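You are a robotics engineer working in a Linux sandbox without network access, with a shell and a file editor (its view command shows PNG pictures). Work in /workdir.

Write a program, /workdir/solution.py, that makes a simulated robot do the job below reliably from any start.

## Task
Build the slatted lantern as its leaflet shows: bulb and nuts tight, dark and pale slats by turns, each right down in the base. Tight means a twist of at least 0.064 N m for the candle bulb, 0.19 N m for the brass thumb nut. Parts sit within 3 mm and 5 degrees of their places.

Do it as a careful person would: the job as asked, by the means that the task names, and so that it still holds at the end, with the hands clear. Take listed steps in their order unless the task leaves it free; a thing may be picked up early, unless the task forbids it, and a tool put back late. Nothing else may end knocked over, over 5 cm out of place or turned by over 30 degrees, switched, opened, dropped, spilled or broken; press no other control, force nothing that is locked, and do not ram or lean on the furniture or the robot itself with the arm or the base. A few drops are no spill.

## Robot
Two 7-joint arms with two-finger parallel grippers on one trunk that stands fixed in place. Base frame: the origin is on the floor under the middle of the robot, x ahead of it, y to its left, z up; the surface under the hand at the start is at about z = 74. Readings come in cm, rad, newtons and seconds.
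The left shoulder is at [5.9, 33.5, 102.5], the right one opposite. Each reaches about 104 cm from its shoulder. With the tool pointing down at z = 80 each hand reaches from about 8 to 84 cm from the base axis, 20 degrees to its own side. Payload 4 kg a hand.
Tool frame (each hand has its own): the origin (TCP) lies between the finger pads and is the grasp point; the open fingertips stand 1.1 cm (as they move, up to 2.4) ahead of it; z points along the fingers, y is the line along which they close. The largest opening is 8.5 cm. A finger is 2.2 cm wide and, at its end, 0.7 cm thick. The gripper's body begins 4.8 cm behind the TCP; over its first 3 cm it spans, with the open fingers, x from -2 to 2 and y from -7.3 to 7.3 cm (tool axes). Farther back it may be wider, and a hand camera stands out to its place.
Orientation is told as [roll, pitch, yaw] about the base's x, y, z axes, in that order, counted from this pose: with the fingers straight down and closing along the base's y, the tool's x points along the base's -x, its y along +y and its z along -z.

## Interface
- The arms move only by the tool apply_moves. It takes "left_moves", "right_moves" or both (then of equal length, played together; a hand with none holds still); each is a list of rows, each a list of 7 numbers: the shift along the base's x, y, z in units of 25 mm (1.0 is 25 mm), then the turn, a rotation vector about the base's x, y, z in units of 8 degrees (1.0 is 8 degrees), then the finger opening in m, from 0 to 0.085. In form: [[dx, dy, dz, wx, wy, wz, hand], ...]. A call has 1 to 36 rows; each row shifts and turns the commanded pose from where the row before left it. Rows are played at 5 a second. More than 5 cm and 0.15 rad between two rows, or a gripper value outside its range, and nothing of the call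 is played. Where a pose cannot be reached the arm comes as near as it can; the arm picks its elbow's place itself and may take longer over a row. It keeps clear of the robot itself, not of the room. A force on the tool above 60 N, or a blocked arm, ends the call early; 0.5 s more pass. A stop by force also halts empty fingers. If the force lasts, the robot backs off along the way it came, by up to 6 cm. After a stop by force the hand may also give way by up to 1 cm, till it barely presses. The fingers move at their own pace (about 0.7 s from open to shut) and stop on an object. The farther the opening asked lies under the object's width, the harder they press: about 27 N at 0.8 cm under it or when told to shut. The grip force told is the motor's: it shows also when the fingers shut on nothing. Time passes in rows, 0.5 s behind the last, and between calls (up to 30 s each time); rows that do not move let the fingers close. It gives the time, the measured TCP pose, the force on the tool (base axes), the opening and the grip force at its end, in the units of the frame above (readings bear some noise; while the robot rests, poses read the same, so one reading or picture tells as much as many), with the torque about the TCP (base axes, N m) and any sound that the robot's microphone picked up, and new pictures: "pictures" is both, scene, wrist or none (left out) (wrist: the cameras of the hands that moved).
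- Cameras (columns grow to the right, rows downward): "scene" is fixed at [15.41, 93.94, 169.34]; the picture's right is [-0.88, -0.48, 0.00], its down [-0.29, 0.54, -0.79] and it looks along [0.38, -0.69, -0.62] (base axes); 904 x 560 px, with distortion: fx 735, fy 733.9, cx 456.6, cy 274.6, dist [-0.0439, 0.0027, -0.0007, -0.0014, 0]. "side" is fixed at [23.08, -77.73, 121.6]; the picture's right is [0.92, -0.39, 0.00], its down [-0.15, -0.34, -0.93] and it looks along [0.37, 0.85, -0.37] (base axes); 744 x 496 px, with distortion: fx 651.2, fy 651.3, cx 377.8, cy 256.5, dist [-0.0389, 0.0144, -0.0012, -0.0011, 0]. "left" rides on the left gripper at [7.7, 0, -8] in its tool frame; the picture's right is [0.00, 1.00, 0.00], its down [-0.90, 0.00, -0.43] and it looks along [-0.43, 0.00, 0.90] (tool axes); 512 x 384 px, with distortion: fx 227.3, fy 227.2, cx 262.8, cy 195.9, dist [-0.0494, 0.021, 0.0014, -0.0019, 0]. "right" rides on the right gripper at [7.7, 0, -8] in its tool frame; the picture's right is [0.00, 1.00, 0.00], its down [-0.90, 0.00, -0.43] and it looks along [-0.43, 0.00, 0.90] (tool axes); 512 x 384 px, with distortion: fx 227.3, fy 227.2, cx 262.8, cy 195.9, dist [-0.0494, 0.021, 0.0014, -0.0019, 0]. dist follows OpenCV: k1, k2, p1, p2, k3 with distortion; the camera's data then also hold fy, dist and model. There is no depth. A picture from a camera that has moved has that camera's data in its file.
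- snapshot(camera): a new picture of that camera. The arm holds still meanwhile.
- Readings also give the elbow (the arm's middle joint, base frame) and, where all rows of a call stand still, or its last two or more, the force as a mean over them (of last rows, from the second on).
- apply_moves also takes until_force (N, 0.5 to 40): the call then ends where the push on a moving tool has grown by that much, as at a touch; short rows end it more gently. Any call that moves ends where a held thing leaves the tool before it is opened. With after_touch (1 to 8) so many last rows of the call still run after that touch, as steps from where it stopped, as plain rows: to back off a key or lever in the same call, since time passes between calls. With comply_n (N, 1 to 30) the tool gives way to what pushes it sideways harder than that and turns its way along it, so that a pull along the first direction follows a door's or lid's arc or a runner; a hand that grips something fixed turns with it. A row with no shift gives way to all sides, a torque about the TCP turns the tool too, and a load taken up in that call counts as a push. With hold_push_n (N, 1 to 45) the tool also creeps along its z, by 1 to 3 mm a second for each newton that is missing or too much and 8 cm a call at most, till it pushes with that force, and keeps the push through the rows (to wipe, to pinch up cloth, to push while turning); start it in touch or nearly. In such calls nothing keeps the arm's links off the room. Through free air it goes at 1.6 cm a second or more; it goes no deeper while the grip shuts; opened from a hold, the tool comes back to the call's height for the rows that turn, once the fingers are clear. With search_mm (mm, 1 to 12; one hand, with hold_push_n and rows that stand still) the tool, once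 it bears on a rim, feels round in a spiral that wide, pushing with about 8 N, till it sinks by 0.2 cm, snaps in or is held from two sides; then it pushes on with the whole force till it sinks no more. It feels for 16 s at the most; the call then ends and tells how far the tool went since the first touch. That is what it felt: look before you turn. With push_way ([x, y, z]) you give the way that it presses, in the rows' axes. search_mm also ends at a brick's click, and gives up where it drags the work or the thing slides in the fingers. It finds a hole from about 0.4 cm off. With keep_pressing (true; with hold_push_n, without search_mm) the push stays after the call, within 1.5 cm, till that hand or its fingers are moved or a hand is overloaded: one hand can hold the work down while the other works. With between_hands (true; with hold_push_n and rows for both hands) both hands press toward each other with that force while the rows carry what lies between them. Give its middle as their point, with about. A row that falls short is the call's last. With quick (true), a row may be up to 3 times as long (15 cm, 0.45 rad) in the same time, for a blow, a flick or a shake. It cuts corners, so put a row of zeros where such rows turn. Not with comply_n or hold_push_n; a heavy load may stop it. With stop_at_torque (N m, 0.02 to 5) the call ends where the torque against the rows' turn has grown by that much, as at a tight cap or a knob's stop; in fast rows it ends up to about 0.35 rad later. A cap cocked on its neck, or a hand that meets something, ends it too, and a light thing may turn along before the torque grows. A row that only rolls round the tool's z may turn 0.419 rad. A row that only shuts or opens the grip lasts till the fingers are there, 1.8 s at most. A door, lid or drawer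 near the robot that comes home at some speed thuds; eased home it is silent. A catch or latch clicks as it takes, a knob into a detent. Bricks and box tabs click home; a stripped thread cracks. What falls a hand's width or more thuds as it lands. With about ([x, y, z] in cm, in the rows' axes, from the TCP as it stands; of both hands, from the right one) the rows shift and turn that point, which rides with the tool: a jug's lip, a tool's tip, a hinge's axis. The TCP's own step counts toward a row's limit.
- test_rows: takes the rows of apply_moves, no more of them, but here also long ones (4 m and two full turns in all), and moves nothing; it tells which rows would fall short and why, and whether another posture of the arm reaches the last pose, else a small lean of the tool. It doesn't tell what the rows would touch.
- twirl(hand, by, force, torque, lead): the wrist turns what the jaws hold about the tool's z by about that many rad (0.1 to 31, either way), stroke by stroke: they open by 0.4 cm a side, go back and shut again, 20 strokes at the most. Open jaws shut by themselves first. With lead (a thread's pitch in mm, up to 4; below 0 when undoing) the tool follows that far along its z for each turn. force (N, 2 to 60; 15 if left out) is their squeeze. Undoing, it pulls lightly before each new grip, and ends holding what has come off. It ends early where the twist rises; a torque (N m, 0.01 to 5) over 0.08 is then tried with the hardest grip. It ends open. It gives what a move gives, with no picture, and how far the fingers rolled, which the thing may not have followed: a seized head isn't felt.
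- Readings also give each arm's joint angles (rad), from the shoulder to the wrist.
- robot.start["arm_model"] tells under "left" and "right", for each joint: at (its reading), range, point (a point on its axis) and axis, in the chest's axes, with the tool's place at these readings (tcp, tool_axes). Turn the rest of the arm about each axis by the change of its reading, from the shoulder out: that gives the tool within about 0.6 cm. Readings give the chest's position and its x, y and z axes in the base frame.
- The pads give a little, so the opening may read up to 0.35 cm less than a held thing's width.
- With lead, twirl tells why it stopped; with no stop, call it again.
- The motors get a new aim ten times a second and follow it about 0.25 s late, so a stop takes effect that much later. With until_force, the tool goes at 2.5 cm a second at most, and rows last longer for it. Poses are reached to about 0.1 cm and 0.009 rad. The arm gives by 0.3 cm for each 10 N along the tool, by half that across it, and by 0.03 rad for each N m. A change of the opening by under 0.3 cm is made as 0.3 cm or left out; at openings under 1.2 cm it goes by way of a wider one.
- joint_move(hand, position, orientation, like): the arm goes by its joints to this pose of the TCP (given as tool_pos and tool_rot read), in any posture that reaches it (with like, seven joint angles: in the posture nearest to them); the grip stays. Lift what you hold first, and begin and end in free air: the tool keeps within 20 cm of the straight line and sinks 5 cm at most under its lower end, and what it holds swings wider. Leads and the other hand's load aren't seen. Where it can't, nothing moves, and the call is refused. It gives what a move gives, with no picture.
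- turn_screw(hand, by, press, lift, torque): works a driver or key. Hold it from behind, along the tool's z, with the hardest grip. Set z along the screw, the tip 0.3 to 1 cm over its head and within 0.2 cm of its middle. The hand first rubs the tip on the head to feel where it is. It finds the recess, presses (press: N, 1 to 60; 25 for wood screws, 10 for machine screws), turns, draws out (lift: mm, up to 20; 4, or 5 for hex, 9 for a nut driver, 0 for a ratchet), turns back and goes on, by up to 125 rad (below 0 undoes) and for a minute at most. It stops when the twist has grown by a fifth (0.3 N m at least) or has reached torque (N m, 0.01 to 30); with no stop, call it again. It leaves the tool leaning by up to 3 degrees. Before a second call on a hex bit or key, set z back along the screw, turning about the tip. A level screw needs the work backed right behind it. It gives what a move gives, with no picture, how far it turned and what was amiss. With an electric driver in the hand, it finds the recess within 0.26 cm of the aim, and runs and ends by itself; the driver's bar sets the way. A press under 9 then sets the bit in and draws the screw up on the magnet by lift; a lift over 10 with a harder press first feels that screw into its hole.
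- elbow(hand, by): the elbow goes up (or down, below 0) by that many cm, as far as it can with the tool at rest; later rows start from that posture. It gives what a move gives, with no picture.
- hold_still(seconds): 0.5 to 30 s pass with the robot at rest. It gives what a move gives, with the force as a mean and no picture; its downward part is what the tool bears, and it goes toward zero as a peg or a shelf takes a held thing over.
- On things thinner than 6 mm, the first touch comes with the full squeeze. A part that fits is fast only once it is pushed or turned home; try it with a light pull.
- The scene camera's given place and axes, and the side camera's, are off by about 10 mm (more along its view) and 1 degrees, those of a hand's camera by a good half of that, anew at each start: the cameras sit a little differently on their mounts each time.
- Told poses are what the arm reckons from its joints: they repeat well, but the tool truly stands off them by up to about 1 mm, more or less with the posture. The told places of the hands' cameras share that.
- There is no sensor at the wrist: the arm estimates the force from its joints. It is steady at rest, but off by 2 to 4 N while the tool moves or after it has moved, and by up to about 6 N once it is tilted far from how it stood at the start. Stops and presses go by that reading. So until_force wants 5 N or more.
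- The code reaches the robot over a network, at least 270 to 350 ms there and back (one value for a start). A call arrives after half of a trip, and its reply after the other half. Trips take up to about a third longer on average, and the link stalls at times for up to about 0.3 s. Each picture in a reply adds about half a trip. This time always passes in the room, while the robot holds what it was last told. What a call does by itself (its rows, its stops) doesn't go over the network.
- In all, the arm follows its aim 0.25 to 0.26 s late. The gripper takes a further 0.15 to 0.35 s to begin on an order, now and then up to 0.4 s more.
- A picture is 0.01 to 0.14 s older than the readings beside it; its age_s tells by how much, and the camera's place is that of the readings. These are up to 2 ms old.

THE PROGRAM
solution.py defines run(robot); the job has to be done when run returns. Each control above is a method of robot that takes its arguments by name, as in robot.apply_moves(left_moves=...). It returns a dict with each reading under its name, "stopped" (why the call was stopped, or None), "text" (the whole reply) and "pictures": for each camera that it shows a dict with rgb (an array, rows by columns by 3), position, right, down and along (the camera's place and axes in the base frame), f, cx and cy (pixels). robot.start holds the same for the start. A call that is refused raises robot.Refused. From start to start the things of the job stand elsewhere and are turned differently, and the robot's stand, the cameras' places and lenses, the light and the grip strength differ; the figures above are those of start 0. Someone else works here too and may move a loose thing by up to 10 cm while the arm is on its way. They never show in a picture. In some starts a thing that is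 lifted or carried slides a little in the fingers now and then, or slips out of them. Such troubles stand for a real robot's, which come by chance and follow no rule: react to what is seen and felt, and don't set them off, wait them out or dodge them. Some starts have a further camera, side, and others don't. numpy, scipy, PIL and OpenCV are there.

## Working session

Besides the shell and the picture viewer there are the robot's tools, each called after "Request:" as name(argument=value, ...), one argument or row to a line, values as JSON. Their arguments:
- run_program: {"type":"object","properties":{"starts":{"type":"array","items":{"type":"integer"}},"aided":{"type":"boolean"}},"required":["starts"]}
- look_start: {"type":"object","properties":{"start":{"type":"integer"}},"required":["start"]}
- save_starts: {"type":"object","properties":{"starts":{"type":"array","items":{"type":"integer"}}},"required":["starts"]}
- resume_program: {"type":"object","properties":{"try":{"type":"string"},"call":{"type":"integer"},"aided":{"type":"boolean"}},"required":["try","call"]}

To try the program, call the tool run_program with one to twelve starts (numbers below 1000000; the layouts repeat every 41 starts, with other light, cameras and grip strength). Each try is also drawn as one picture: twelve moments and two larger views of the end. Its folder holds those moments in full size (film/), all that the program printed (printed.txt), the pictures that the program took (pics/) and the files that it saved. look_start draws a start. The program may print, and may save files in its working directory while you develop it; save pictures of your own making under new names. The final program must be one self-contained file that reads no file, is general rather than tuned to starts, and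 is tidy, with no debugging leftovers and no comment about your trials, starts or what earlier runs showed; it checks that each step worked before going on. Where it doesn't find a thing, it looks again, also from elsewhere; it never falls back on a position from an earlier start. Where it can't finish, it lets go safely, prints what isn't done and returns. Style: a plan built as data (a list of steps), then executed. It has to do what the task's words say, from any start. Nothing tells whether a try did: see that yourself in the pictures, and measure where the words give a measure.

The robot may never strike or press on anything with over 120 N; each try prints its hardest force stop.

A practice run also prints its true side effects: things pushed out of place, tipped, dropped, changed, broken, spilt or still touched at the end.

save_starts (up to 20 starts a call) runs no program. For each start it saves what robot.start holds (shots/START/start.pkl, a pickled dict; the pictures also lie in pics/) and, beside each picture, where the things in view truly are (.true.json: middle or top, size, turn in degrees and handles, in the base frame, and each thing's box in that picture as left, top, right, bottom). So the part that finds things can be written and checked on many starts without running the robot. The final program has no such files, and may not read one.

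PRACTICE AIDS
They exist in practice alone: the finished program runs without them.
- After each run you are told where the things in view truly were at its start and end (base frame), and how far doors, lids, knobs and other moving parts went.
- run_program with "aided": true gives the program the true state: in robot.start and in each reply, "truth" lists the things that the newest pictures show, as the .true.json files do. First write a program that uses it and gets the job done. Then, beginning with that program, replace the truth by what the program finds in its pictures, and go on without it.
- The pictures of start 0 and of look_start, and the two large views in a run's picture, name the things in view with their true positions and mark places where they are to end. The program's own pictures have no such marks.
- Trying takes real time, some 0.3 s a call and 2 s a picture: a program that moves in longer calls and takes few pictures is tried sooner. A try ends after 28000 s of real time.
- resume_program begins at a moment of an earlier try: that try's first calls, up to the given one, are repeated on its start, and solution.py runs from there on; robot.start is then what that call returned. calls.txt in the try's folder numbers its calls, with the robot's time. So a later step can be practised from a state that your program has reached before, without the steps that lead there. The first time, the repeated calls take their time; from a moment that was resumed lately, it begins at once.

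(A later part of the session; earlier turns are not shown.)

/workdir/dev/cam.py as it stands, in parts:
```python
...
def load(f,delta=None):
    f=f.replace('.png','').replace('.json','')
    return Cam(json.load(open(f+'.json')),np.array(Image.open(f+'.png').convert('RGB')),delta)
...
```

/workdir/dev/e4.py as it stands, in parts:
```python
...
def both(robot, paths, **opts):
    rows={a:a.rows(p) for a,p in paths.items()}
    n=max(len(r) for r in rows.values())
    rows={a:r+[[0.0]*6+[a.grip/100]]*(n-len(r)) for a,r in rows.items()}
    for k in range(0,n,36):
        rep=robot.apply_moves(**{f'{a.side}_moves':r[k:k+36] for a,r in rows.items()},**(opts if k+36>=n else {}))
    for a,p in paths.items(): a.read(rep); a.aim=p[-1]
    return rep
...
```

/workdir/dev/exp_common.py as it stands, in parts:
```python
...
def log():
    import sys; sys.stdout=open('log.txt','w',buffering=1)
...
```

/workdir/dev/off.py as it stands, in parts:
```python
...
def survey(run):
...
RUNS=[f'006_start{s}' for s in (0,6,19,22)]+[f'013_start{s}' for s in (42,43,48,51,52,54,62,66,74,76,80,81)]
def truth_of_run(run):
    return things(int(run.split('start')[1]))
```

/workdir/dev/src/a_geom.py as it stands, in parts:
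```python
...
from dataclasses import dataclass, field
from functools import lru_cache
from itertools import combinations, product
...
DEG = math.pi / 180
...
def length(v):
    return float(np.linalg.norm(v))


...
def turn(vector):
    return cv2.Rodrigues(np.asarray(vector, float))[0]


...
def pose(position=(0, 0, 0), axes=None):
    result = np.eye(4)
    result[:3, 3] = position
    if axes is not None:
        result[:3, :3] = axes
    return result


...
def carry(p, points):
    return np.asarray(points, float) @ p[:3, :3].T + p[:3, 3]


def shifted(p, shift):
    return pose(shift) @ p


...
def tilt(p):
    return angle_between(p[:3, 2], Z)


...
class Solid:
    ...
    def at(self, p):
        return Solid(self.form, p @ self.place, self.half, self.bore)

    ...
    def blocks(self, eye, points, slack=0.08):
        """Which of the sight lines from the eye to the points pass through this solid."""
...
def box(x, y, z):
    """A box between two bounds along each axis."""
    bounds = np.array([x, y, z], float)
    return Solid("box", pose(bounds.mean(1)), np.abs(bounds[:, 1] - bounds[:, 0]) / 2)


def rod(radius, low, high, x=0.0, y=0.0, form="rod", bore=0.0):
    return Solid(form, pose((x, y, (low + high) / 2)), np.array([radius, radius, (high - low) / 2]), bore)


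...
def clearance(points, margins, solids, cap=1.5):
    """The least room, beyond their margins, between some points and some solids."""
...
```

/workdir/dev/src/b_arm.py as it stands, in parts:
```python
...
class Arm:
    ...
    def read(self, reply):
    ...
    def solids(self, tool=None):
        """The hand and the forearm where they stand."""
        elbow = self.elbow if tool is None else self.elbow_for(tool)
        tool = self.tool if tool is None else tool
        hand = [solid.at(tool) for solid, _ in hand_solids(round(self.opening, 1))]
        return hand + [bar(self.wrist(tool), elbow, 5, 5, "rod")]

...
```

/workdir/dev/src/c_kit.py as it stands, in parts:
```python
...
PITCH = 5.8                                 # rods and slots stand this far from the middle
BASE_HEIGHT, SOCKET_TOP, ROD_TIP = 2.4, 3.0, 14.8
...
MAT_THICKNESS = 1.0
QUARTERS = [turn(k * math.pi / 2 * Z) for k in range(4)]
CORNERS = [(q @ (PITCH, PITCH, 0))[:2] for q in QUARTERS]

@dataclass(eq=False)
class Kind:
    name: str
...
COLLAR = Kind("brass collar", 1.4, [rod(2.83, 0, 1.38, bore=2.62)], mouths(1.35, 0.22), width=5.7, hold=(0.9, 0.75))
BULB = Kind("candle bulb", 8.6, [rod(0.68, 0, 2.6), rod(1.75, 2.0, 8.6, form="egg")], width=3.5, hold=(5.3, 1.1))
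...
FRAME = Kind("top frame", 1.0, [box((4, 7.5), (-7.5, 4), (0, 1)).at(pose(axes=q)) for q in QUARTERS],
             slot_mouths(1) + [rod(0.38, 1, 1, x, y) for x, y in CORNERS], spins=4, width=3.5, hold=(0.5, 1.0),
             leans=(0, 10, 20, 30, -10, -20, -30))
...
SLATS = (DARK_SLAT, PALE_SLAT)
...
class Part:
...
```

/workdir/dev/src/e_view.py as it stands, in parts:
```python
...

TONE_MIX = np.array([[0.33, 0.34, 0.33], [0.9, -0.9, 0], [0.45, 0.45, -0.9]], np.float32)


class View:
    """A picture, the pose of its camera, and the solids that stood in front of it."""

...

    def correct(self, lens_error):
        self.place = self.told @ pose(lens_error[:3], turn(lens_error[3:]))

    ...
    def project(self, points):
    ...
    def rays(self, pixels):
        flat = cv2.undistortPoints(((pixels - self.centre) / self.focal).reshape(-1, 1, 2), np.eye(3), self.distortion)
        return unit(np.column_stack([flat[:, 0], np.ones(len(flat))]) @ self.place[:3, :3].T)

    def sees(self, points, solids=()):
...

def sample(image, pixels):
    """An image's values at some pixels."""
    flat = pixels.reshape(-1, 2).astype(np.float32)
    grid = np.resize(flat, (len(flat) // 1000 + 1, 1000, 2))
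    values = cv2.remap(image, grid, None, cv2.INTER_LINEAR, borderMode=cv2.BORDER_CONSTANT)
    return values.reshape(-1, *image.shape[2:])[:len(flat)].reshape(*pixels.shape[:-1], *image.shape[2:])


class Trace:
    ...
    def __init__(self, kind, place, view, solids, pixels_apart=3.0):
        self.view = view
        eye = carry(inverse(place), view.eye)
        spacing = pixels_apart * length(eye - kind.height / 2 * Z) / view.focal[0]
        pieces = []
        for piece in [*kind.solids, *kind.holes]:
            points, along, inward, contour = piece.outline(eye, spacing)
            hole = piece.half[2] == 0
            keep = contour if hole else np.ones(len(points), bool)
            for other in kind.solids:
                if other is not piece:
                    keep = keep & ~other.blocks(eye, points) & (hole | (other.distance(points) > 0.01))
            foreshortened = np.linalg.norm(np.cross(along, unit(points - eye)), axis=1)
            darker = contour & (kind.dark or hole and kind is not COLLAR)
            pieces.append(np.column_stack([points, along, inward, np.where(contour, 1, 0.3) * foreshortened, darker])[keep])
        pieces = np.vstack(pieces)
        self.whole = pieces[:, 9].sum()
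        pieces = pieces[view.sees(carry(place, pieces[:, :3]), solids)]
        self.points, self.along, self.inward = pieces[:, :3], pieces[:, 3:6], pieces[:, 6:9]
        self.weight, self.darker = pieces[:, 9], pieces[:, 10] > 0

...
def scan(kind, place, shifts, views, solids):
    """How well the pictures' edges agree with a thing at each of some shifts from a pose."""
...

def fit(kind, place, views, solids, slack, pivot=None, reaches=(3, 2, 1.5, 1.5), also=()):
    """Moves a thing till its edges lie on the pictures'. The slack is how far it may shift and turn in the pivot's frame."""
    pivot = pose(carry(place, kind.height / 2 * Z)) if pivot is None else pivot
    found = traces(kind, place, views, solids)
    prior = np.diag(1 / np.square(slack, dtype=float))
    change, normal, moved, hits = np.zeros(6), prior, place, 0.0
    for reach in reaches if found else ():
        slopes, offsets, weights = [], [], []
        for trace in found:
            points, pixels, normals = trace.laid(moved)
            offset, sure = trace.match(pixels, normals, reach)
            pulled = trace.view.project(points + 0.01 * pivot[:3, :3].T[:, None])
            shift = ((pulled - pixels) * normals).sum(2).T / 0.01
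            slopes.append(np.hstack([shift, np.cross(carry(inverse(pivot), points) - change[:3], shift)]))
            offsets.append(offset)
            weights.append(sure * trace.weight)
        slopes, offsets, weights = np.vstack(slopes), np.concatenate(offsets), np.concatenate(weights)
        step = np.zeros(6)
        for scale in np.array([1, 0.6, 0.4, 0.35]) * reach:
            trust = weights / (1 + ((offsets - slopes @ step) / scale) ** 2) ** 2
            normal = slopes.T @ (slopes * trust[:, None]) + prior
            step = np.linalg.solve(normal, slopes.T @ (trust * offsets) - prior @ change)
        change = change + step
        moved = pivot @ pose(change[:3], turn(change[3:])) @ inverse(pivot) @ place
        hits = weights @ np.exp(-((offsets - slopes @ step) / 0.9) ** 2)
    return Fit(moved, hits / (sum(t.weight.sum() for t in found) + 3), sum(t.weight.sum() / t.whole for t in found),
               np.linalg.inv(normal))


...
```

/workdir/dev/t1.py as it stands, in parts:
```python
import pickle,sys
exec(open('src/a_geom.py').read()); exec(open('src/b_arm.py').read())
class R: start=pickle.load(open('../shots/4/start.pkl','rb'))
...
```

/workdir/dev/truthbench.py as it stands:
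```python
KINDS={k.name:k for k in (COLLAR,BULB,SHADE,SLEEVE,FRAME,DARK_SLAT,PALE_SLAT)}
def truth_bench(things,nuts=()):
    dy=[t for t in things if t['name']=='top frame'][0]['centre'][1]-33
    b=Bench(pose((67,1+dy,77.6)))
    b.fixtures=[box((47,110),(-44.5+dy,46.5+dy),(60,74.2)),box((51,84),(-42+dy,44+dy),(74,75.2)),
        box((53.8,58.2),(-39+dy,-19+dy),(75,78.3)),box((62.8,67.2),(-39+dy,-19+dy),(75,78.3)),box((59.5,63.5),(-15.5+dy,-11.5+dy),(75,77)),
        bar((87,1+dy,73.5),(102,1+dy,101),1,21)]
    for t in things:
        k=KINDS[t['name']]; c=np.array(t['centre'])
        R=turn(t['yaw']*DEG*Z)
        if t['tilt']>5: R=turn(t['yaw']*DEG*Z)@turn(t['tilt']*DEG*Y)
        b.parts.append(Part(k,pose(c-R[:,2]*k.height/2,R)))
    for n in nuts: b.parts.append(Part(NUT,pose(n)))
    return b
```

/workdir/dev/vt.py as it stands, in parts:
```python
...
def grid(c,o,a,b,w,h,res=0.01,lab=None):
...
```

View /workdir/v/a.png

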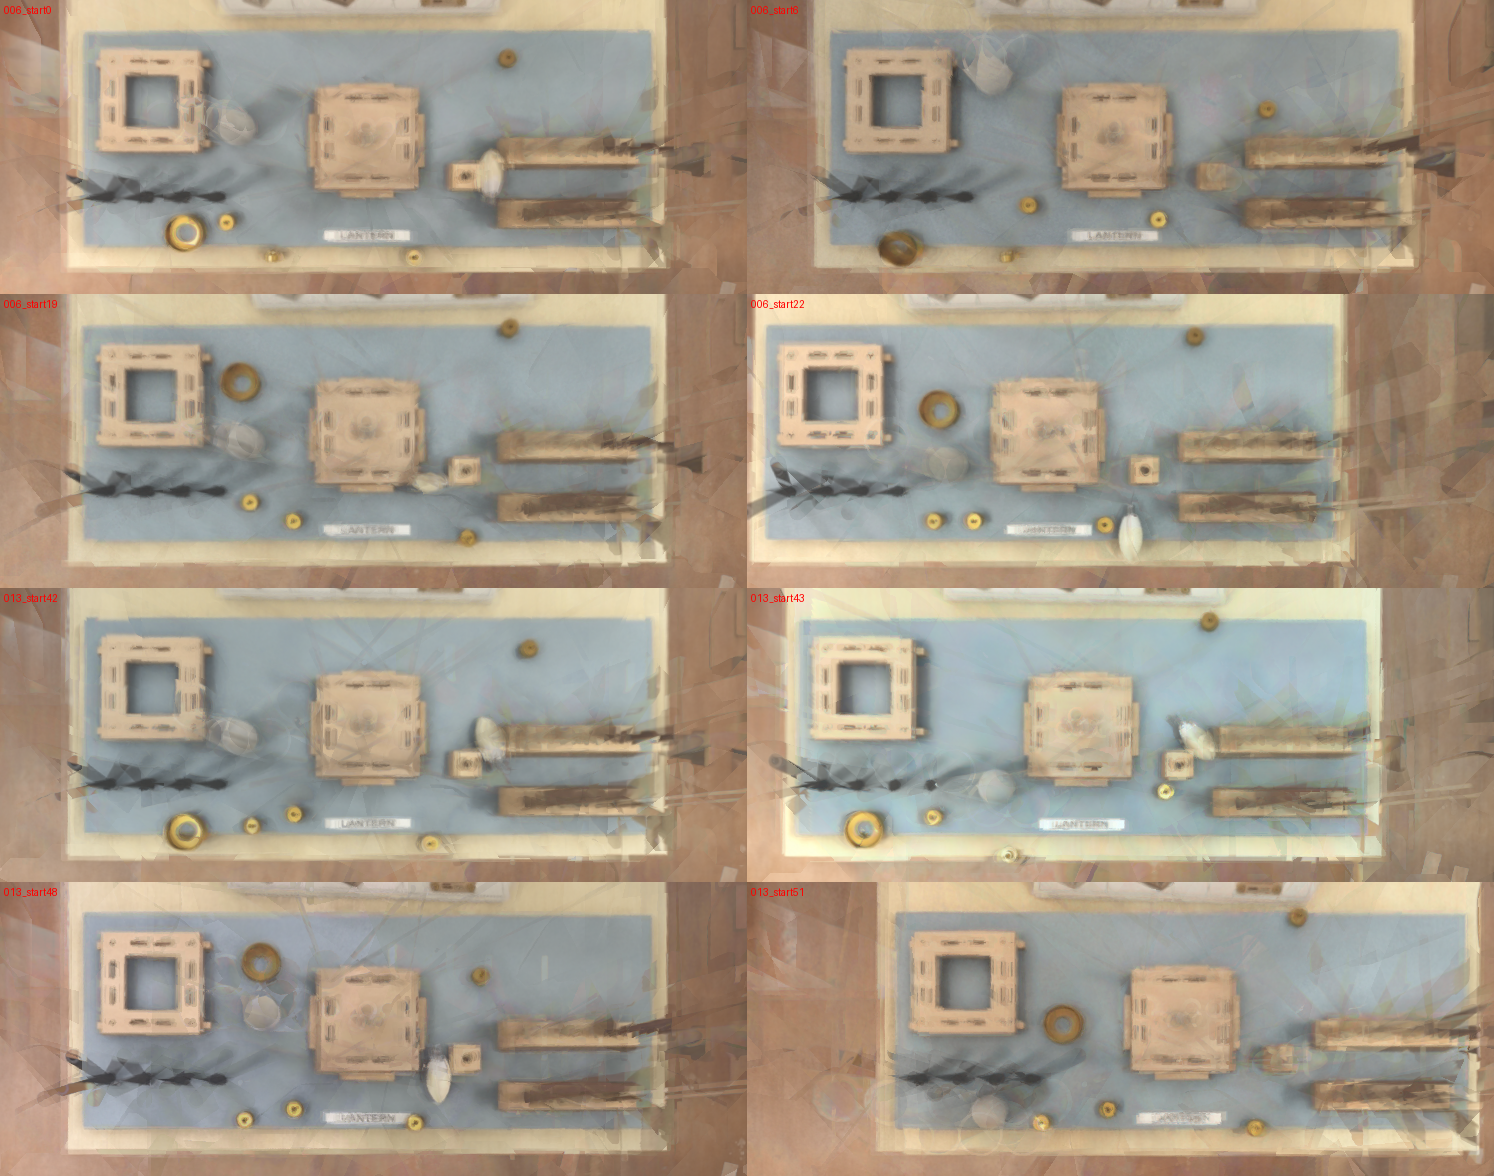

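View /workdir/v/b.png

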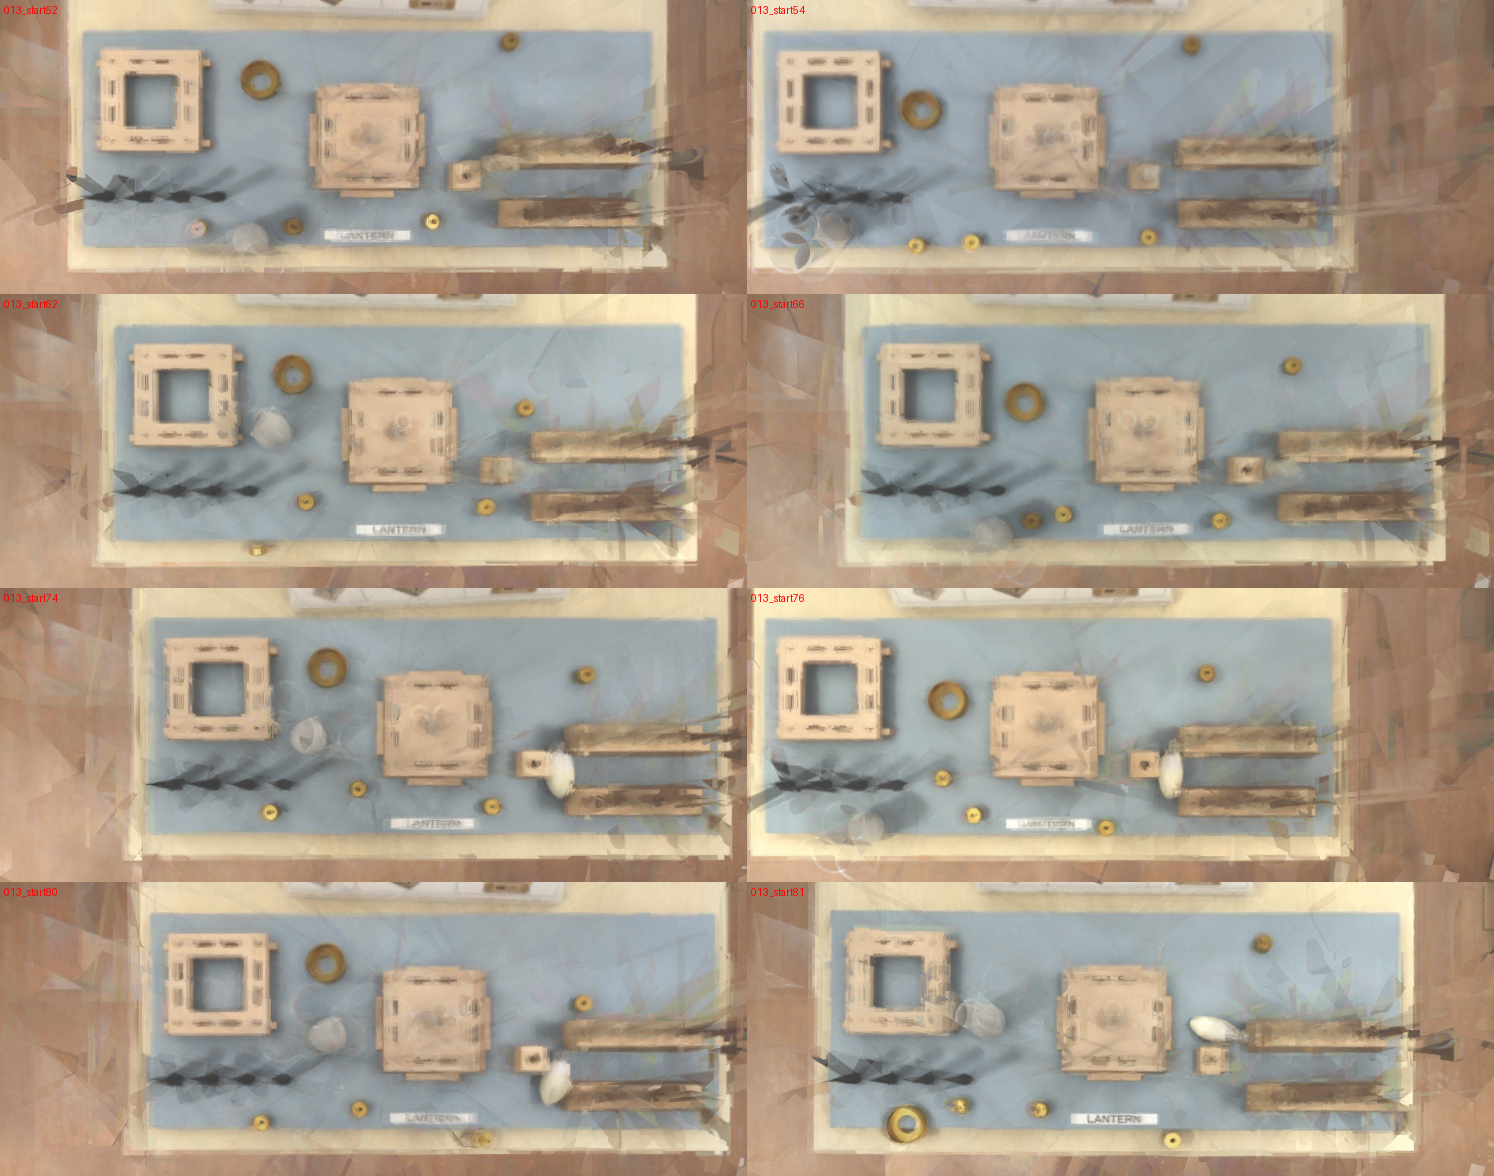

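```bash
cd /workdir/dev; cat >> off.py <<'E'
T81=[('brass collar',(51.7,32.1,75.9),0,0),('opal shade',(67.2,20.1,80.7),0,0),('candle bulb',(65.7,-14.3,77.0),71,98)]
_things=things
def things(s):
    if s%41!=40: return _things(s)
    return [t for t in _things(4) if t['name'] not in [n for n,*_ in T81]]+[dict(name=n,centre=list(c),yaw=y,tilt=t) for n,c,y,t in T81]
E
cat > t11.py <<'E'
from off import *
import collections
D=collections.defaultdict(list)
for run in RUNS:
    V,L=survey(run); b=truth_bench(truth_of_run(run)); dy=b.lantern[1,3]-1
    for W in (V[:7],V[7:]):
        x,y=np.meshgrid(np.arange(55,82,1.),np.arange(-38,40,1.)+dy); P=np.dstack([x,y,0*x+75.2]).reshape(-1,3)
        sol=b.solids()[2:]
        mat=np.vstack([sample(v.rgb,v.project(P))[v.sees(P,sol)] for v in W]).astype(float); m=np.median(mat,0)
        print(run,m)
        D['mat'].append((mat,m))
        x,y=np.meshgrid(np.arange(47.6,49.5,.5),np.arange(-38,40,1.)+dy); P=np.dstack([x,y,0*x+74.2]).reshape(-1,3)
        D['table'].append((np.vstack([sample(v.rgb,v.project(P))[v.sees(P,sol)] for v in W]).astype(float),m))
        x,y=np.meshgrid(np.arange(30,40,1.),np.arange(-38,40,2.)+dy); P=np.dstack([x,y,0*x+74.2]).reshape(-1,3)
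        D['floor'].append((np.vstack([sample(v.rgb,v.project(P))[v.sees(P,sol)] for v in W]).astype(float),m))
        for p in b.parts:
            k=p.kind
            if k is FRAME: C=np.array([q@(x,y,1) for q in QUARTERS for x in(4.6,7) for y in (-3,0,3)])
            elif k is COLLAR: C=np.array([(2.1*math.cos(a),2.1*math.sin(a),.6) for a in np.arange(0,6.2,.5)])
            elif k is BULB: C=np.array([(0,0,z) for z in np.arange(4,7,.3)])
            else: C=np.array([(0,0,z) for z in np.arange(3 if k in SLATS else 1,k.height-.5,1)])
            if k is BULB and int(run.split('start')[1]) in (19,22): continue
            C=carry(p.place,C); sol=[s for q in b.parts if q is not p for s in q.solids()]
            D[k.name].append((np.vstack([sample(v.rgb,v.project(C))[v.sees(C,sol)] for v in W]).astype(float),m))
pickle.dump(dict(D),open('cache/col.pkl','wb'))
E
python3 t11.py | paste - - ; cat > t12.py <<'E'
import pickle,numpy as np,cv2
D=pickle.load(open('cache/col.pkl','rb'))
def feat(c,m):
    l=np.log((c+8)/(m+8)); return np.c_[l.mean(1),l[:,0]-l[:,2],l[:,1]-(l[:,0]+l[:,2])/2]
cols={'mat':(0,0,255),'table':(160,160,160),'floor':(255,0,255),'top frame':(255,128,0),'brass collar':(255,220,0),'candle bulb':(0,220,220),'opal shade':(0,160,0),'corner sleeve':(0,0,0),'dark slat':(200,0,0),'pale slat':(120,255,0)}
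im=np.full((700,1400,3),255,np.uint8); rng=np.random.default_rng(0); pts=[]
np.set_printoptions(precision=2,suppress=True)
for k,v in D.items():
    F=np.vstack([feat(c,m) for c,m in v if len(c)]); print(f'{k:14s}',*np.percentile(F,[5,50,95],axis=0).T)
    pts+=[(f,cols[k]) for f in F[rng.choice(len(F),1500)]]
for i in rng.permutation(len(pts)):
    f,c=pts[i]
    cv2.circle(im,(int(100+f[1]*380),int(250-f[0]*300)),1,c,-1); cv2.circle(im,(int(800+f[1]*380),int(400-f[2]*1200)),1,c,-1)
for i,(k,c) in enumerate(cols.items()): cv2.putText(im,k,(560,500+18*i),0,.5,c,1)
cv2.imwrite('/workdir/v/a.png',im[...,::-1])
E
python3 t12.py
```

```text
006_start0 [150. 154. 154.]	006_start0 [143.5 151.  149. ]
006_start6 [122. 128. 130.]	006_start6 [149. 153. 148.]
006_start19 [144. 151. 151.]	006_start19 [146. 156. 157.]
006_start22 [164. 171. 172.]	006_start22 [141. 155. 155.]
013_start42 [147. 158. 162.]	013_start42 [150. 160. 160.]
013_start43 [166. 175. 172.]	013_start43 [156. 183. 194.]
013_start48 [156. 161. 168.]	013_start48 [130. 136. 136.]
013_start51 [143. 142. 137.]	013_start51 [155. 166. 167.]
013_start52 [156. 163. 163.]	013_start52 [148. 156. 162.]
013_start54 [159. 170. 178.]	013_start54 [138. 147. 154.]
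013_start62 [143. 152. 153.]	013_start62 [165. 173. 173.]
013_start66 [138. 151. 154.]	013_start66 [150. 158. 158.]
013_start74 [152. 160. 159.]	013_start74 [145. 152. 153.]
013_start76 [166. 176. 175.]	013_start76 [154. 160. 159.]
013_start80 [149. 154. 155.]	013_start80 [148. 158. 165.]
013_start81 [147. 156. 156.]	013_start81 [170. 184. 186.]
mat            [-0.41 -0.    0.15] [-0.03 -0.01  0.18] [-0.01 -0.    0.01]
table          [-0.08  0.23  0.35] [0.27 0.33 0.4 ] [0.02 0.03 0.05]
floor          [-0.88 -0.3   0.07] [0.09 0.43 0.56] [-0.05 -0.03 -0.01]
brass collar   [-0.61 -0.34  0.29] [0.28 0.72 0.88] [0.01 0.09 0.19]
opal shade     [-0.97 -0.02  0.24] [0.06 0.15 0.2 ] [-0.03 -0.01  0.  ]
top frame      [0.03 0.22 0.31] [0.3  0.36 0.4 ] [-0.01  0.    0.02]
corner sleeve  [-0.92 -0.77 -0.51] [0.05 0.08 0.12] [-0.04 -0.02 -0.  ]
dark slat      [-0.79 -0.59 -0.32] [0.27 0.37 0.46] [-0.07 -0.05 -0.02]
pale slat      [-0.51 -0.14  0.12] [0.3  0.38 0.43] [-0.    0.03  0.04]
candle bulb    [-0.15  0.26  0.41] [0.11 0.25 0.36] [-0.01  0.03  0.04]
```

View /workdir/v/a.png

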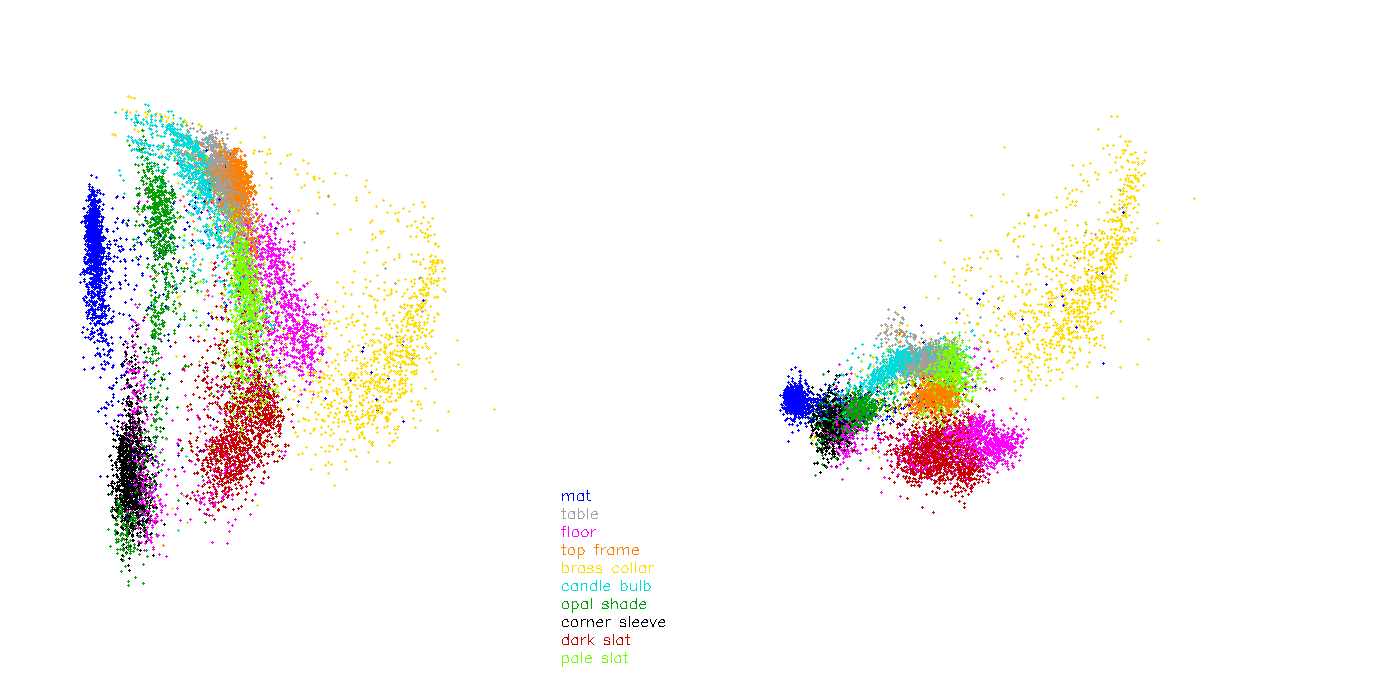

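```bash
cd /workdir/dev; python3 - <<'E'
s=open('src/c_kit.py').read()
old=s[s.index('@dataclass(eq=False)\nclass Kind'):s.index('@dataclass(eq=False)\nclass Part')]
new='''# Colours against the mat's: the range of log lightness, of log red over blue and of log green over both.
MAT = ((-0.7, 0.3), (-0.12, 0.06), (-0.03, 0.03))
WOOD = ((-0.45, 0.45), (0.24, 0.46), (-0.022, 0.024))
BRASS = ((-0.9, 0.6), (0.25, 1.2), (0.06, 0.4))
BLACK = ((-1.4, -0.45), (-0.02, 0.17), (-0.07, 0.03))
WHITE = ((-0.7, 0.45), (0.08, 0.23), (-0.03, 0.012))
CREAM = ((-0.2, 0.55), (0.07, 0.34), (0.004, 0.055))
DARK = ((-0.95, -0.22), (0.22, 0.5), (-0.1, -0.015))
PALE = ((-0.6, 0.3), (0.25, 0.48), (0.008, 0.06))


@dataclass(eq=False)
class Kind:
    name: str
    height: float
    solids: list
    colour: tuple
    holes: list = ()                        # their mouths, which look darker than the face round them
    spins: int = 24                         # turns about its axis that leave it the same
    tilts: tuple = (0,)                     # at which it may come to rest, in degrees
    raised: float = 0.4                     # how far above the mat it may be kept
    width: float = 0.0                      # between the fingers
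    hold: tuple = ()                        # height of the grip, and how far the fingertips pass it
    leans: tuple = (0, 10, 20, 30, 45, -10, -20, -30, -45)

    @lru_cache(None)
    def skin(self):
        return np.vstack([solid.skin(0.8) for solid in self.solids])

    @lru_cache(None)
    def core(self):
        """Points that show its colour from all sides."""
        points = []
        for solid in self.solids:
            inner = np.maximum(solid.half - (0.7 if solid.form == "box" else solid.half[0]), 0)
            if solid.bore:
                points += [carry(solid.place, turn(k * math.pi / 4 * Z) @ X * (solid.bore - 0.5)) for k in range(8)]
            elif solid.half.prod() > 0.25 * max(other.half.prod() for other in self.solids):
                ticks = [np.linspace(-h, h, math.ceil(h / 1.3) + 1) for h in inner]
                points += list(carry(solid.place, list(product(*ticks))))
        return np.array(points)


def mouths(radius, *heights):
    return [rod(radius, z, z) for z in heights]


def slot_mouth(x, y, z):
    return box((x - 0.38, x + 0.38), (y - 1.33, y + 1.33), (z, z))


def slot_mouths(z):
    return [slot_mouth(PITCH, y, z).at(pose(axes=q)) for q in QUARTERS for y in (-1.9, 1.9)]


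SLAT_SHAPE = dict(height=17.7, solids=[box((-1.2, 1.2), (-0.25, 0.25), (0, 15.5)), box((-1.6, 1.6), (-0.25, 0.25), (15.5, 17.7))],
                  spins=2, tilts=(0, 90), width=0.5, hold=(17.1, 1.1), leans=(15, 25, 35, 45, 55, 62, 70))
COLLAR = Kind("brass collar", 1.4, [rod(2.83, 0, 1.38, bore=2.62)], BRASS, mouths(1.35, 0.22), tilts=(0, 20, 180),
              width=5.7, hold=(0.9, 0.75))
BULB = Kind("candle bulb", 8.6, [rod(0.68, 0, 2.6), rod(1.75, 2.0, 8.6, form="egg")], CREAM, tilts=(0, 45, 78, 98),
            width=3.5, hold=(5.3, 1.1))
SHADE = Kind("opal shade", 11.0, [rod(2.5, 0, 11)], WHITE, mouths(2.27, 0, 11), tilts=(0, 90), width=5.0, hold=(9.8, 1.2))
SLEEVE = Kind("corner sleeve", 13.0, [rod(0.79, 0, 13)], BLACK, mouths(0.38, 0, 13), tilts=(0, 90), width=1.6, hold=(11.8, 1.2),
              leans=(0, 10, 20, 30, 40, 50))
FRAME = Kind("top frame", 1.0, [box((4, 7.5), (-7.5, 4), (0, 1)).at(pose(axes=q)) for q in QUARTERS], WOOD,
             slot_mouths(1) + [rod(0.38, 1, 1, x, y) for x, y in CORNERS], spins=4, raised=1.5, width=3.5, hold=(0.5, 1.0),
             leans=(0, 10, 20, 30, -10, -20, -30))
NUT = Kind("thumb nut", 1.6, [rod(0.58, 0, 0.46), rod(1.2, 0.46, 1.6)], BRASS, mouths(0.3, 0, 1.6), tilts=(0, 38, 90, 140, 180),
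           width=2.4, hold=(1.05, 0.7))
DARK_SLAT = Kind("dark slat", colour=DARK, **SLAT_SHAPE)
PALE_SLAT = Kind("pale slat", colour=PALE, **SLAT_SHAPE)
SLATS = (DARK_SLAT, PALE_SLAT)
BASE = Kind("base", 0.0, [box((-7.5, 7.5), (-7.5, 7.5), (-BASE_HEIGHT, 0)), rod(1.2, 0, SOCKET_TOP)]
            + [rod(0.3, 0, ROD_TIP, x, y) for x, y in CORNERS], WOOD, slot_mouths(0) + mouths(0.73, SOCKET_TOP), spins=4)
RACK = Kind("slat rack", 3.0, [box((-10, 10), (-2.2, 2.2), (0, 3))], WOOD, [slot_mouth(x, 0, 3) for x in (-7.5, -2.5, 2.5, 7.5)], spins=2)
HOLDER = Kind("bulb holder", 1.8, [box((-2, 2), (-2, 2), (0, 1.8))], WOOD, mouths(0.75, 1.8), spins=4)
CLEATS = [box((7.5, 8.7), (-4.2, 4.2), (-BASE_HEIGHT, -1.2)).at(pose(axes=q)) for q in QUARTERS]
BASE_SOLIDS = BASE.solids + CLEATS


'''
s=s.replace(old,new); open('src/c_kit.py','w').write(s)
s=open('src/e_view.py').read()
s=s.replace("(kind.dark or hole and kind is not COLLAR)","(kind.colour in (BLACK, DARK) or hole and kind is not COLLAR)").replace(", also=()","")
s=s.replace('''    def correct(self, lens_error):''','''        self.white = np.full(3, 150.0)

    def correct(self, lens_error):''').replace("0.7)\n\n        self.white","0.7)\n        self.white")
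s=s.replace('''

def sample(image''','''
    @cached_property
    def clear(self):
        """1 where the picture is not taken up by the robot itself, else 0."""
        columns, rows = np.meshgrid(*(np.arange(2, n, 4.0) - 0.5 for n in self.size))
        points = self.eye + 100 * self.rays(np.dstack([columns, rows]))
        hidden = np.any([solid.blocks(self.eye, points, -0.15) for solid in self.screens] + [points[:, 0] * 0], 0)
        return cv2.resize(1 - hidden.reshape(rows.shape).astype(np.float32), tuple(self.size))

    @lru_cache(200)
    def likeness(self, colour):
        """How well each pixel agrees with a colour, beside whether it counts."""
        shades = np.log((cv2.GaussianBlur(self.rgb.astype(np.float32), (0, 0), 0.8) + 8) / (self.white + 8)) @ SHADE_MIX.T
        low, high = np.transpose(colour)
        outside = np.maximum(np.maximum(low - shades, shades - high), 0) / (0.12, 0.035, 0.008)
        return np.dstack([np.exp(-(outside ** 2).sum(2)) * self.clear, self.clear]).astype(np.float32)


def sample(image''')
s=s.replace("np.float32)\n\n\nclass View","np.float32)\nSHADE_MIX = np.array([[0.33, 0.34, 0.33], [1, 0, -1], [-0.5, 1, -0.5]], np.float32)\n\n\nclass View")
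open('src/e_view.py','w').write(s)
s=open('src/a_geom.py').read().replace("import lru_cache","import cached_property, lru_cache"); open('src/a_geom.py','w').write(s)
E
cat > src/f_find.py <<'E'


# ----------------------------------------------------------------------------------------------
# Finding things: the pictures vote for a colour over the table, and the edges decide
# ----------------------------------------------------------------------------------------------

WORK_AREA = ((43.0, 90.0), (-60.0, 60.0))
MAT_GUESS = 75.0                            # the table is at about 74


def mat_colour(views):
    """The mat is the bluest thing on the table."""
    points = np.array(list(product(*(np.arange(*span) for span in WORK_AREA), [MAT_GUESS])))
    colours = np.vstack([sample(view.rgb, view.project(points))[view.sees(points)] for view in views]) + 1.0
    colours = colours[colours.sum(1) > np.percentile(colours.sum(1), 20)]
    warmth = colours[:, 0] / colours[:, 2]
    return np.median(colours[warmth < np.percentile(warmth, 30)], 0)


class Votes:
    """The share of some views that show a colour, on level grids over an area."""

    def __init__(self, views, area=WORK_AREA, cell=0.4):
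        self.views, self.cell = views, cell
        self.grid = np.stack(np.meshgrid(*(np.arange(*span, cell) for span in area), indexing="ij"), -1)

    @lru_cache(200)
    def layer(self, colour, level):
        points = np.dstack([self.grid, np.full(self.grid.shape[:2], level * self.cell)])
        votes = sum(sample(view.likeness(colour), view.project(points)) for view in self.views)
        return votes[..., 0] / (votes[..., 1] + 0.3)

    @lru_cache(200)
    def contrast(self, colour, level, size):
        layer = self.layer(colour, level)
        return layer - 0.6 * cv2.GaussianBlur(layer, (0, 0), size / self.cell)

    def score(self, kind, place):
        """The vote for a thing that is moved from a pose near the origin to each point of the grid."""
        size = max(1.5, min(np.ptp(kind.skin(), axis=0)))
        steps = np.round(carry(place, kind.core()) / self.cell).astype(int)
        pad, (rows, columns) = np.abs(steps[:, :2]).max(), self.grid.shape[:2]
        layers = {k: np.pad(self.contrast(kind.colour, k, size), pad, "edge") for k in set(steps[:, 2])}
        return sum(layers[k][pad + i:pad + i + rows, pad + j:pad + j + columns] for i, j, k in steps) / len(steps)


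def resting_poses(kind, floor, tilts):
    """The poses in which a thing may rest on the floor with its middle over the origin."""
    for lean in tilts:
        axes = turn(lean * DEG * X)
        middle = axes @ kind.core().mean(0)
        skin = kind.skin() @ axes.T - middle
        period = 2 * math.pi / (kind.spins if lean % 180 == 0 else 1)
        count = 1 if period < 0.5 else math.ceil(period * np.linalg.norm(skin[:, :2], axis=1).max() / (0.8 if lean % 90 == 0 else 1.2))
        for yaw in np.arange(count) * period / count:
            yield pose((0, 0, floor - skin[:, 2].min()), turn(yaw * Z)) @ pose(-middle, axes)


def colour_share(kind, place, views, solids):
    """The share of a thing's visible body that has its colour."""
    points = carry(place, kind.core())
    votes = sum(view.sees(points, solids) @ sample(view.likeness(kind.colour), view.project(points)) for view in views)
    return votes[0] / (votes[1] + 0.5)


def overlap(kind, place, solids):
    """How deep a thing's body reaches into some solids."""
    return -clearance(carry(place, kind.core()), 0.0, solids, 0.0)


def settle(kind, guesses, views, bench, solids):
    """The best fit that grows out of some rough poses, with its merit."""
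    heights = np.arange(-MAT_THICKNESS - 0.2, kind.raised + 0.1, 0.3)
    shifts = np.array(list(product(*[np.arange(-0.75, 0.8, 0.25)] * 2, heights)))
    rough = []
    for place in guesses:
        scores = scan(kind, place, shifts, views, solids)
        rough.append((scores.max(), shifted(place, shifts[scores.argmax()])))
    fits = []
    for _, place in sorted(rough, key=lambda item: -item[0])[:4]:
        found = fit(kind, place, views, solids, (0.5, 0.5, 0.5, 0.08, 0.08, 0.08))
        fits.append((found.agreement * min(1, found.seen + 0.4) * min(1, 0.5 + colour_share(kind, found.place, views, solids)), found.place))
    return max(fits, key=lambda item: item[0])


def find(kind, count, votes, bench, without=(), tilts=None):
    """Up to so many things of a kind that are not yet known, the surest first, as pairs of merit and pose."""
    solids = [solid for part in bench.parts if part not in without for solid in part.solids()]
    places = list(resting_poses(kind, bench.floor, tilts or kind.tilts))
    scores = np.array([np.maximum(*(votes.score(kind, shifted(place, z * Z)) for z in (-MAT_THICKNESS, kind.raised / 2)))
                       for place in places])
    best, found = scores.max(0), []
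    peaks = np.argwhere((best == ndimage.maximum_filter(best, 7)) & (best > 0.04))
    for i, j in sorted(peaks, key=lambda peak: -best[tuple(peak)])[:40]:
        near = np.s_[max(i - 2, 0):i + 3, max(j - 2, 0):j + 3]
        local = scores[(slice(None), *near)].reshape(len(places), -1)
        spots = votes.grid[near].reshape(-1, 2)[local.argmax(1)]
        guesses = [shifted(places[k], (*spots[k], 0)) for k in np.argsort(-local.max(1)) if local[k].max() > 0.7 * best[i, j]]
        guesses = [place for place in guesses[:45 if kind.colour is BRASS else 14] if overlap(kind, place, solids) < 0.3]
        if guesses:
            found.append((*settle(kind, guesses, votes.views, bench, solids),best[i,j]))
        if len(found) >= 2 * count + 3:
            break
    kept = []
    for merit, place,b in sorted(found, key=lambda item: -item[0]):
        if overlap(kind, place, solids) < 0.15:
            kept.append((merit, place,b))
            solids = solids + [solid.at(place) for solid in kind.solids]
    return kept
E
cat >> off.py <<'E'
def survey2(run):
    V,L=survey(run)
    for W in (V[:7],V[7:]):
        m=mat_colour(W)
        for v in W: v.white=m
    return V,L
E
cat > t13.py <<'E'
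from off import *
import types
for run in [r for r in RUNS if r.split('start')[1] in sys.argv[1:]]:
    V,L=survey2(run); tb=truth_bench(truth_of_run(run)); print(run,V[0].white,V[7].white)
    b=types.SimpleNamespace(parts=[],floor=MAT_GUESS); votes=Votes(V)
    for k,n in ((BASE,1),(FRAME,1),(SLEEVE,4),(SHADE,1),(DARK_SLAT,4),(PALE_SLAT,4),(RACK,2),(HOLDER,1),(COLLAR,1),(BULB,1),(NUT,4)):
        t0=time.time(); F=find(k,n,votes,b); print(f' {k.name} {time.time()-t0:.1f}s',end=': ')
        for i,(m,p,c) in enumerate(F[:n+2]):
            mid=carry(p,k.height/2*Z); T=[q.middle() for q in tb.parts if q.kind is k]+([tb.lantern[:3,3]] if k is BASE else [])
            e=min([mid-t for t in T],key=length) if T else None
            print('|' if i==n else '',f'{m:.2f}/{c:.2f}',f'e{length(e):.2f}' if e is not None and length(e)<1 else mid.round(1),f't{tilt(p)/DEG:.0f}',end='; ')
        print()
        b.parts+=[Part(k,p) for m,p,c in F[:n]]
        if k is BASE: b.floor=F[0][1][2,3]-BASE_HEIGHT
E
export OMP_NUM_THREADS=1 OPENBLAS_NUM_THREADS=1; (python3 t13.py 0 > o1.txt 2>&1 & python3 t13.py 43 > o2.txt 2>&1; wait); cat o1.txt o2.txt
```

```text
006_start0 [158. 163. 165.] [151. 160. 159.]
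 base 16.6s:  0.77/0.76 e0.09 t0; | 0.47/0.56 [72.5 33.1 77.4] t0;  0.12/0.39 [43.4 37.7 77.1] t1; 
 top frame 14.0s:  0.73/0.50 e0.09 t0; | 0.16/0.28 [ 61.8 -37.1  74.1] t2; 
 corner sleeve 3.3s:  0.72/0.73 e0.10 t0;  0.71/0.75 e0.08 t0;  0.64/0.30 [71.9 36.8 75.6] t92;  0.64/0.71 e0.08 t0; | 0.57/0.69 e0.10 t0;  0.35/0.30 [73.7 25.3 75.6] t91; 
 opal shade 3.2s:  0.26/0.80 [ 89.7 -16.8  77. ] t92; | 0.21/0.77 [69.4 22.  77.1] t87;  0.15/0.84 [53.7  1.7 75.6] t97; 
 dark slat 5.8s:  0.57/0.58 e0.12 t1;  0.53/0.56 e0.10 t1;  0.47/0.56 e0.10 t1;  0.44/0.48 e0.49 t1; | 0.36/0.43 [ 91.3 -46.2  74.3] t89;  0.29/0.40 [ 56.9 -29.6  74.7] t86; 
 pale slat 6.9s:  0.68/0.64 [85.4 -8.1 75. ] t90;  0.64/0.64 [85.4 13.3 74.9] t91; 
 slat rack 5.3s:  0.64/0.43 [ 65. -29.  77.] t1;  0.17/0.46 [67.8 30.3 77.1] t1; 
 bulb holder 1.4s:  0.70/0.63 [ 61.5 -13.4  76.5] t2; | 0.35/0.59 [88.2  5.4 76.6] t5;  0.29/0.58 [78.4 33.3 76.1] t2; 
 brass collar 2.8s:  0.68/0.59 e0.06 t2; | 0.22/0.21 [53.  31.  74.5] t176;  0.15/0.26 [53.9 23.5 74.7] t1; 
 candle bulb 2.5s:  0.53/0.80 e0.13 t103; | 0.34/0.77 [ 84.8 -10.2  76.5] t75;  0.29/0.77 [84.6  4.2 76.8] t77; 
 thumb nut 9.1s:  0.80/0.78 [ 79.3 -20.   75.9] t1;  0.77/0.64 [54.7 22.1 75.9] t1;  0.70/0.82 [49.3 -6.1 74.8] t1;  0.48/0.76 [49.6 15.3 75.2] t93; | 0.44/0.75 [51.  28.9 75.2] t89;  0.26/0.23 [ 87.  -12.6  74.9] t45; 
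013_start43 [175. 185. 183.] [160. 189. 200.]
 base 15.8s:  0.79/0.72 e0.10 t0; | 0.49/0.60 [72.5 37.9 77.4] t0;  0.14/0.39 [43.4 32.1 77.3] t1; 
 top frame 14.7s:  0.78/0.53 e0.09 t0; | 0.11/0.28 [43.5 27.1 74.5] t1; 
 corner sleeve 3.0s:  0.72/0.74 e0.10 t0;  0.69/0.68 e0.15 t0;  0.67/0.65 e0.13 t0;  0.65/0.62 e0.14 t0; | 0.61/0.43 [71.5 41.5 75.9] t95;  0.60/0.55 [73.5 30.  75.7] t90; 
 opal shade 2.7s:  0.30/0.80 [ 90.5 -13.6  76.4] t94; | 0.25/0.78 [89.8 24.2 76.5] t94;  0.24/0.79 [59.2 16.7 76.4] t92; 
 dark slat 6.3s:  0.57/0.57 e0.19 t1;  0.46/0.52 e0.23 t1;  0.44/0.47 e0.16 t1;  0.40/0.43 e0.21 t1; | 0.37/0.36 [ 86.6 -41.3  74.4] t91;  0.29/0.38 [ 56.7 -22.7  75.3] t90; 
 pale slat 7.2s:  0.60/0.62 [85.4 -2.5 75.1] t93;  0.38/0.60 [49.7 17.1 75.3] t90; 
 slat rack 6.7s: 
 bulb holder 1.5s:  0.72/0.59 [61.4 -8.6 76.6] t2; | 0.46/0.60 [88.9  7.4 76.2] t3;  0.38/0.59 [67.5 31.5 75.9] t1; 
 brass collar 2.3s:  0.67/0.52 e0.06 t1; 
 candle bulb 2.4s:  0.54/0.76 e0.25 t99; | 0.30/0.75 [84.6 13.7 76.3] t80;  0.21/0.77 [50.1 14.2 77.2] t77; 
 thumb nut 9.5s:  0.85/0.83 [ 82.9 -13.3  76. ] t1;  0.75/0.64 [53.7 28.  76. ] t1;  0.73/0.58 [57.5 -6.7 76. ] t1;  0.71/0.72 [47.7 17.2 74.6] t5; | 0.29/0.53 [88.1 -9.7 76.1] t87;  0.26/0.54 [87.9 -4.5 76.5] t89; 
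```

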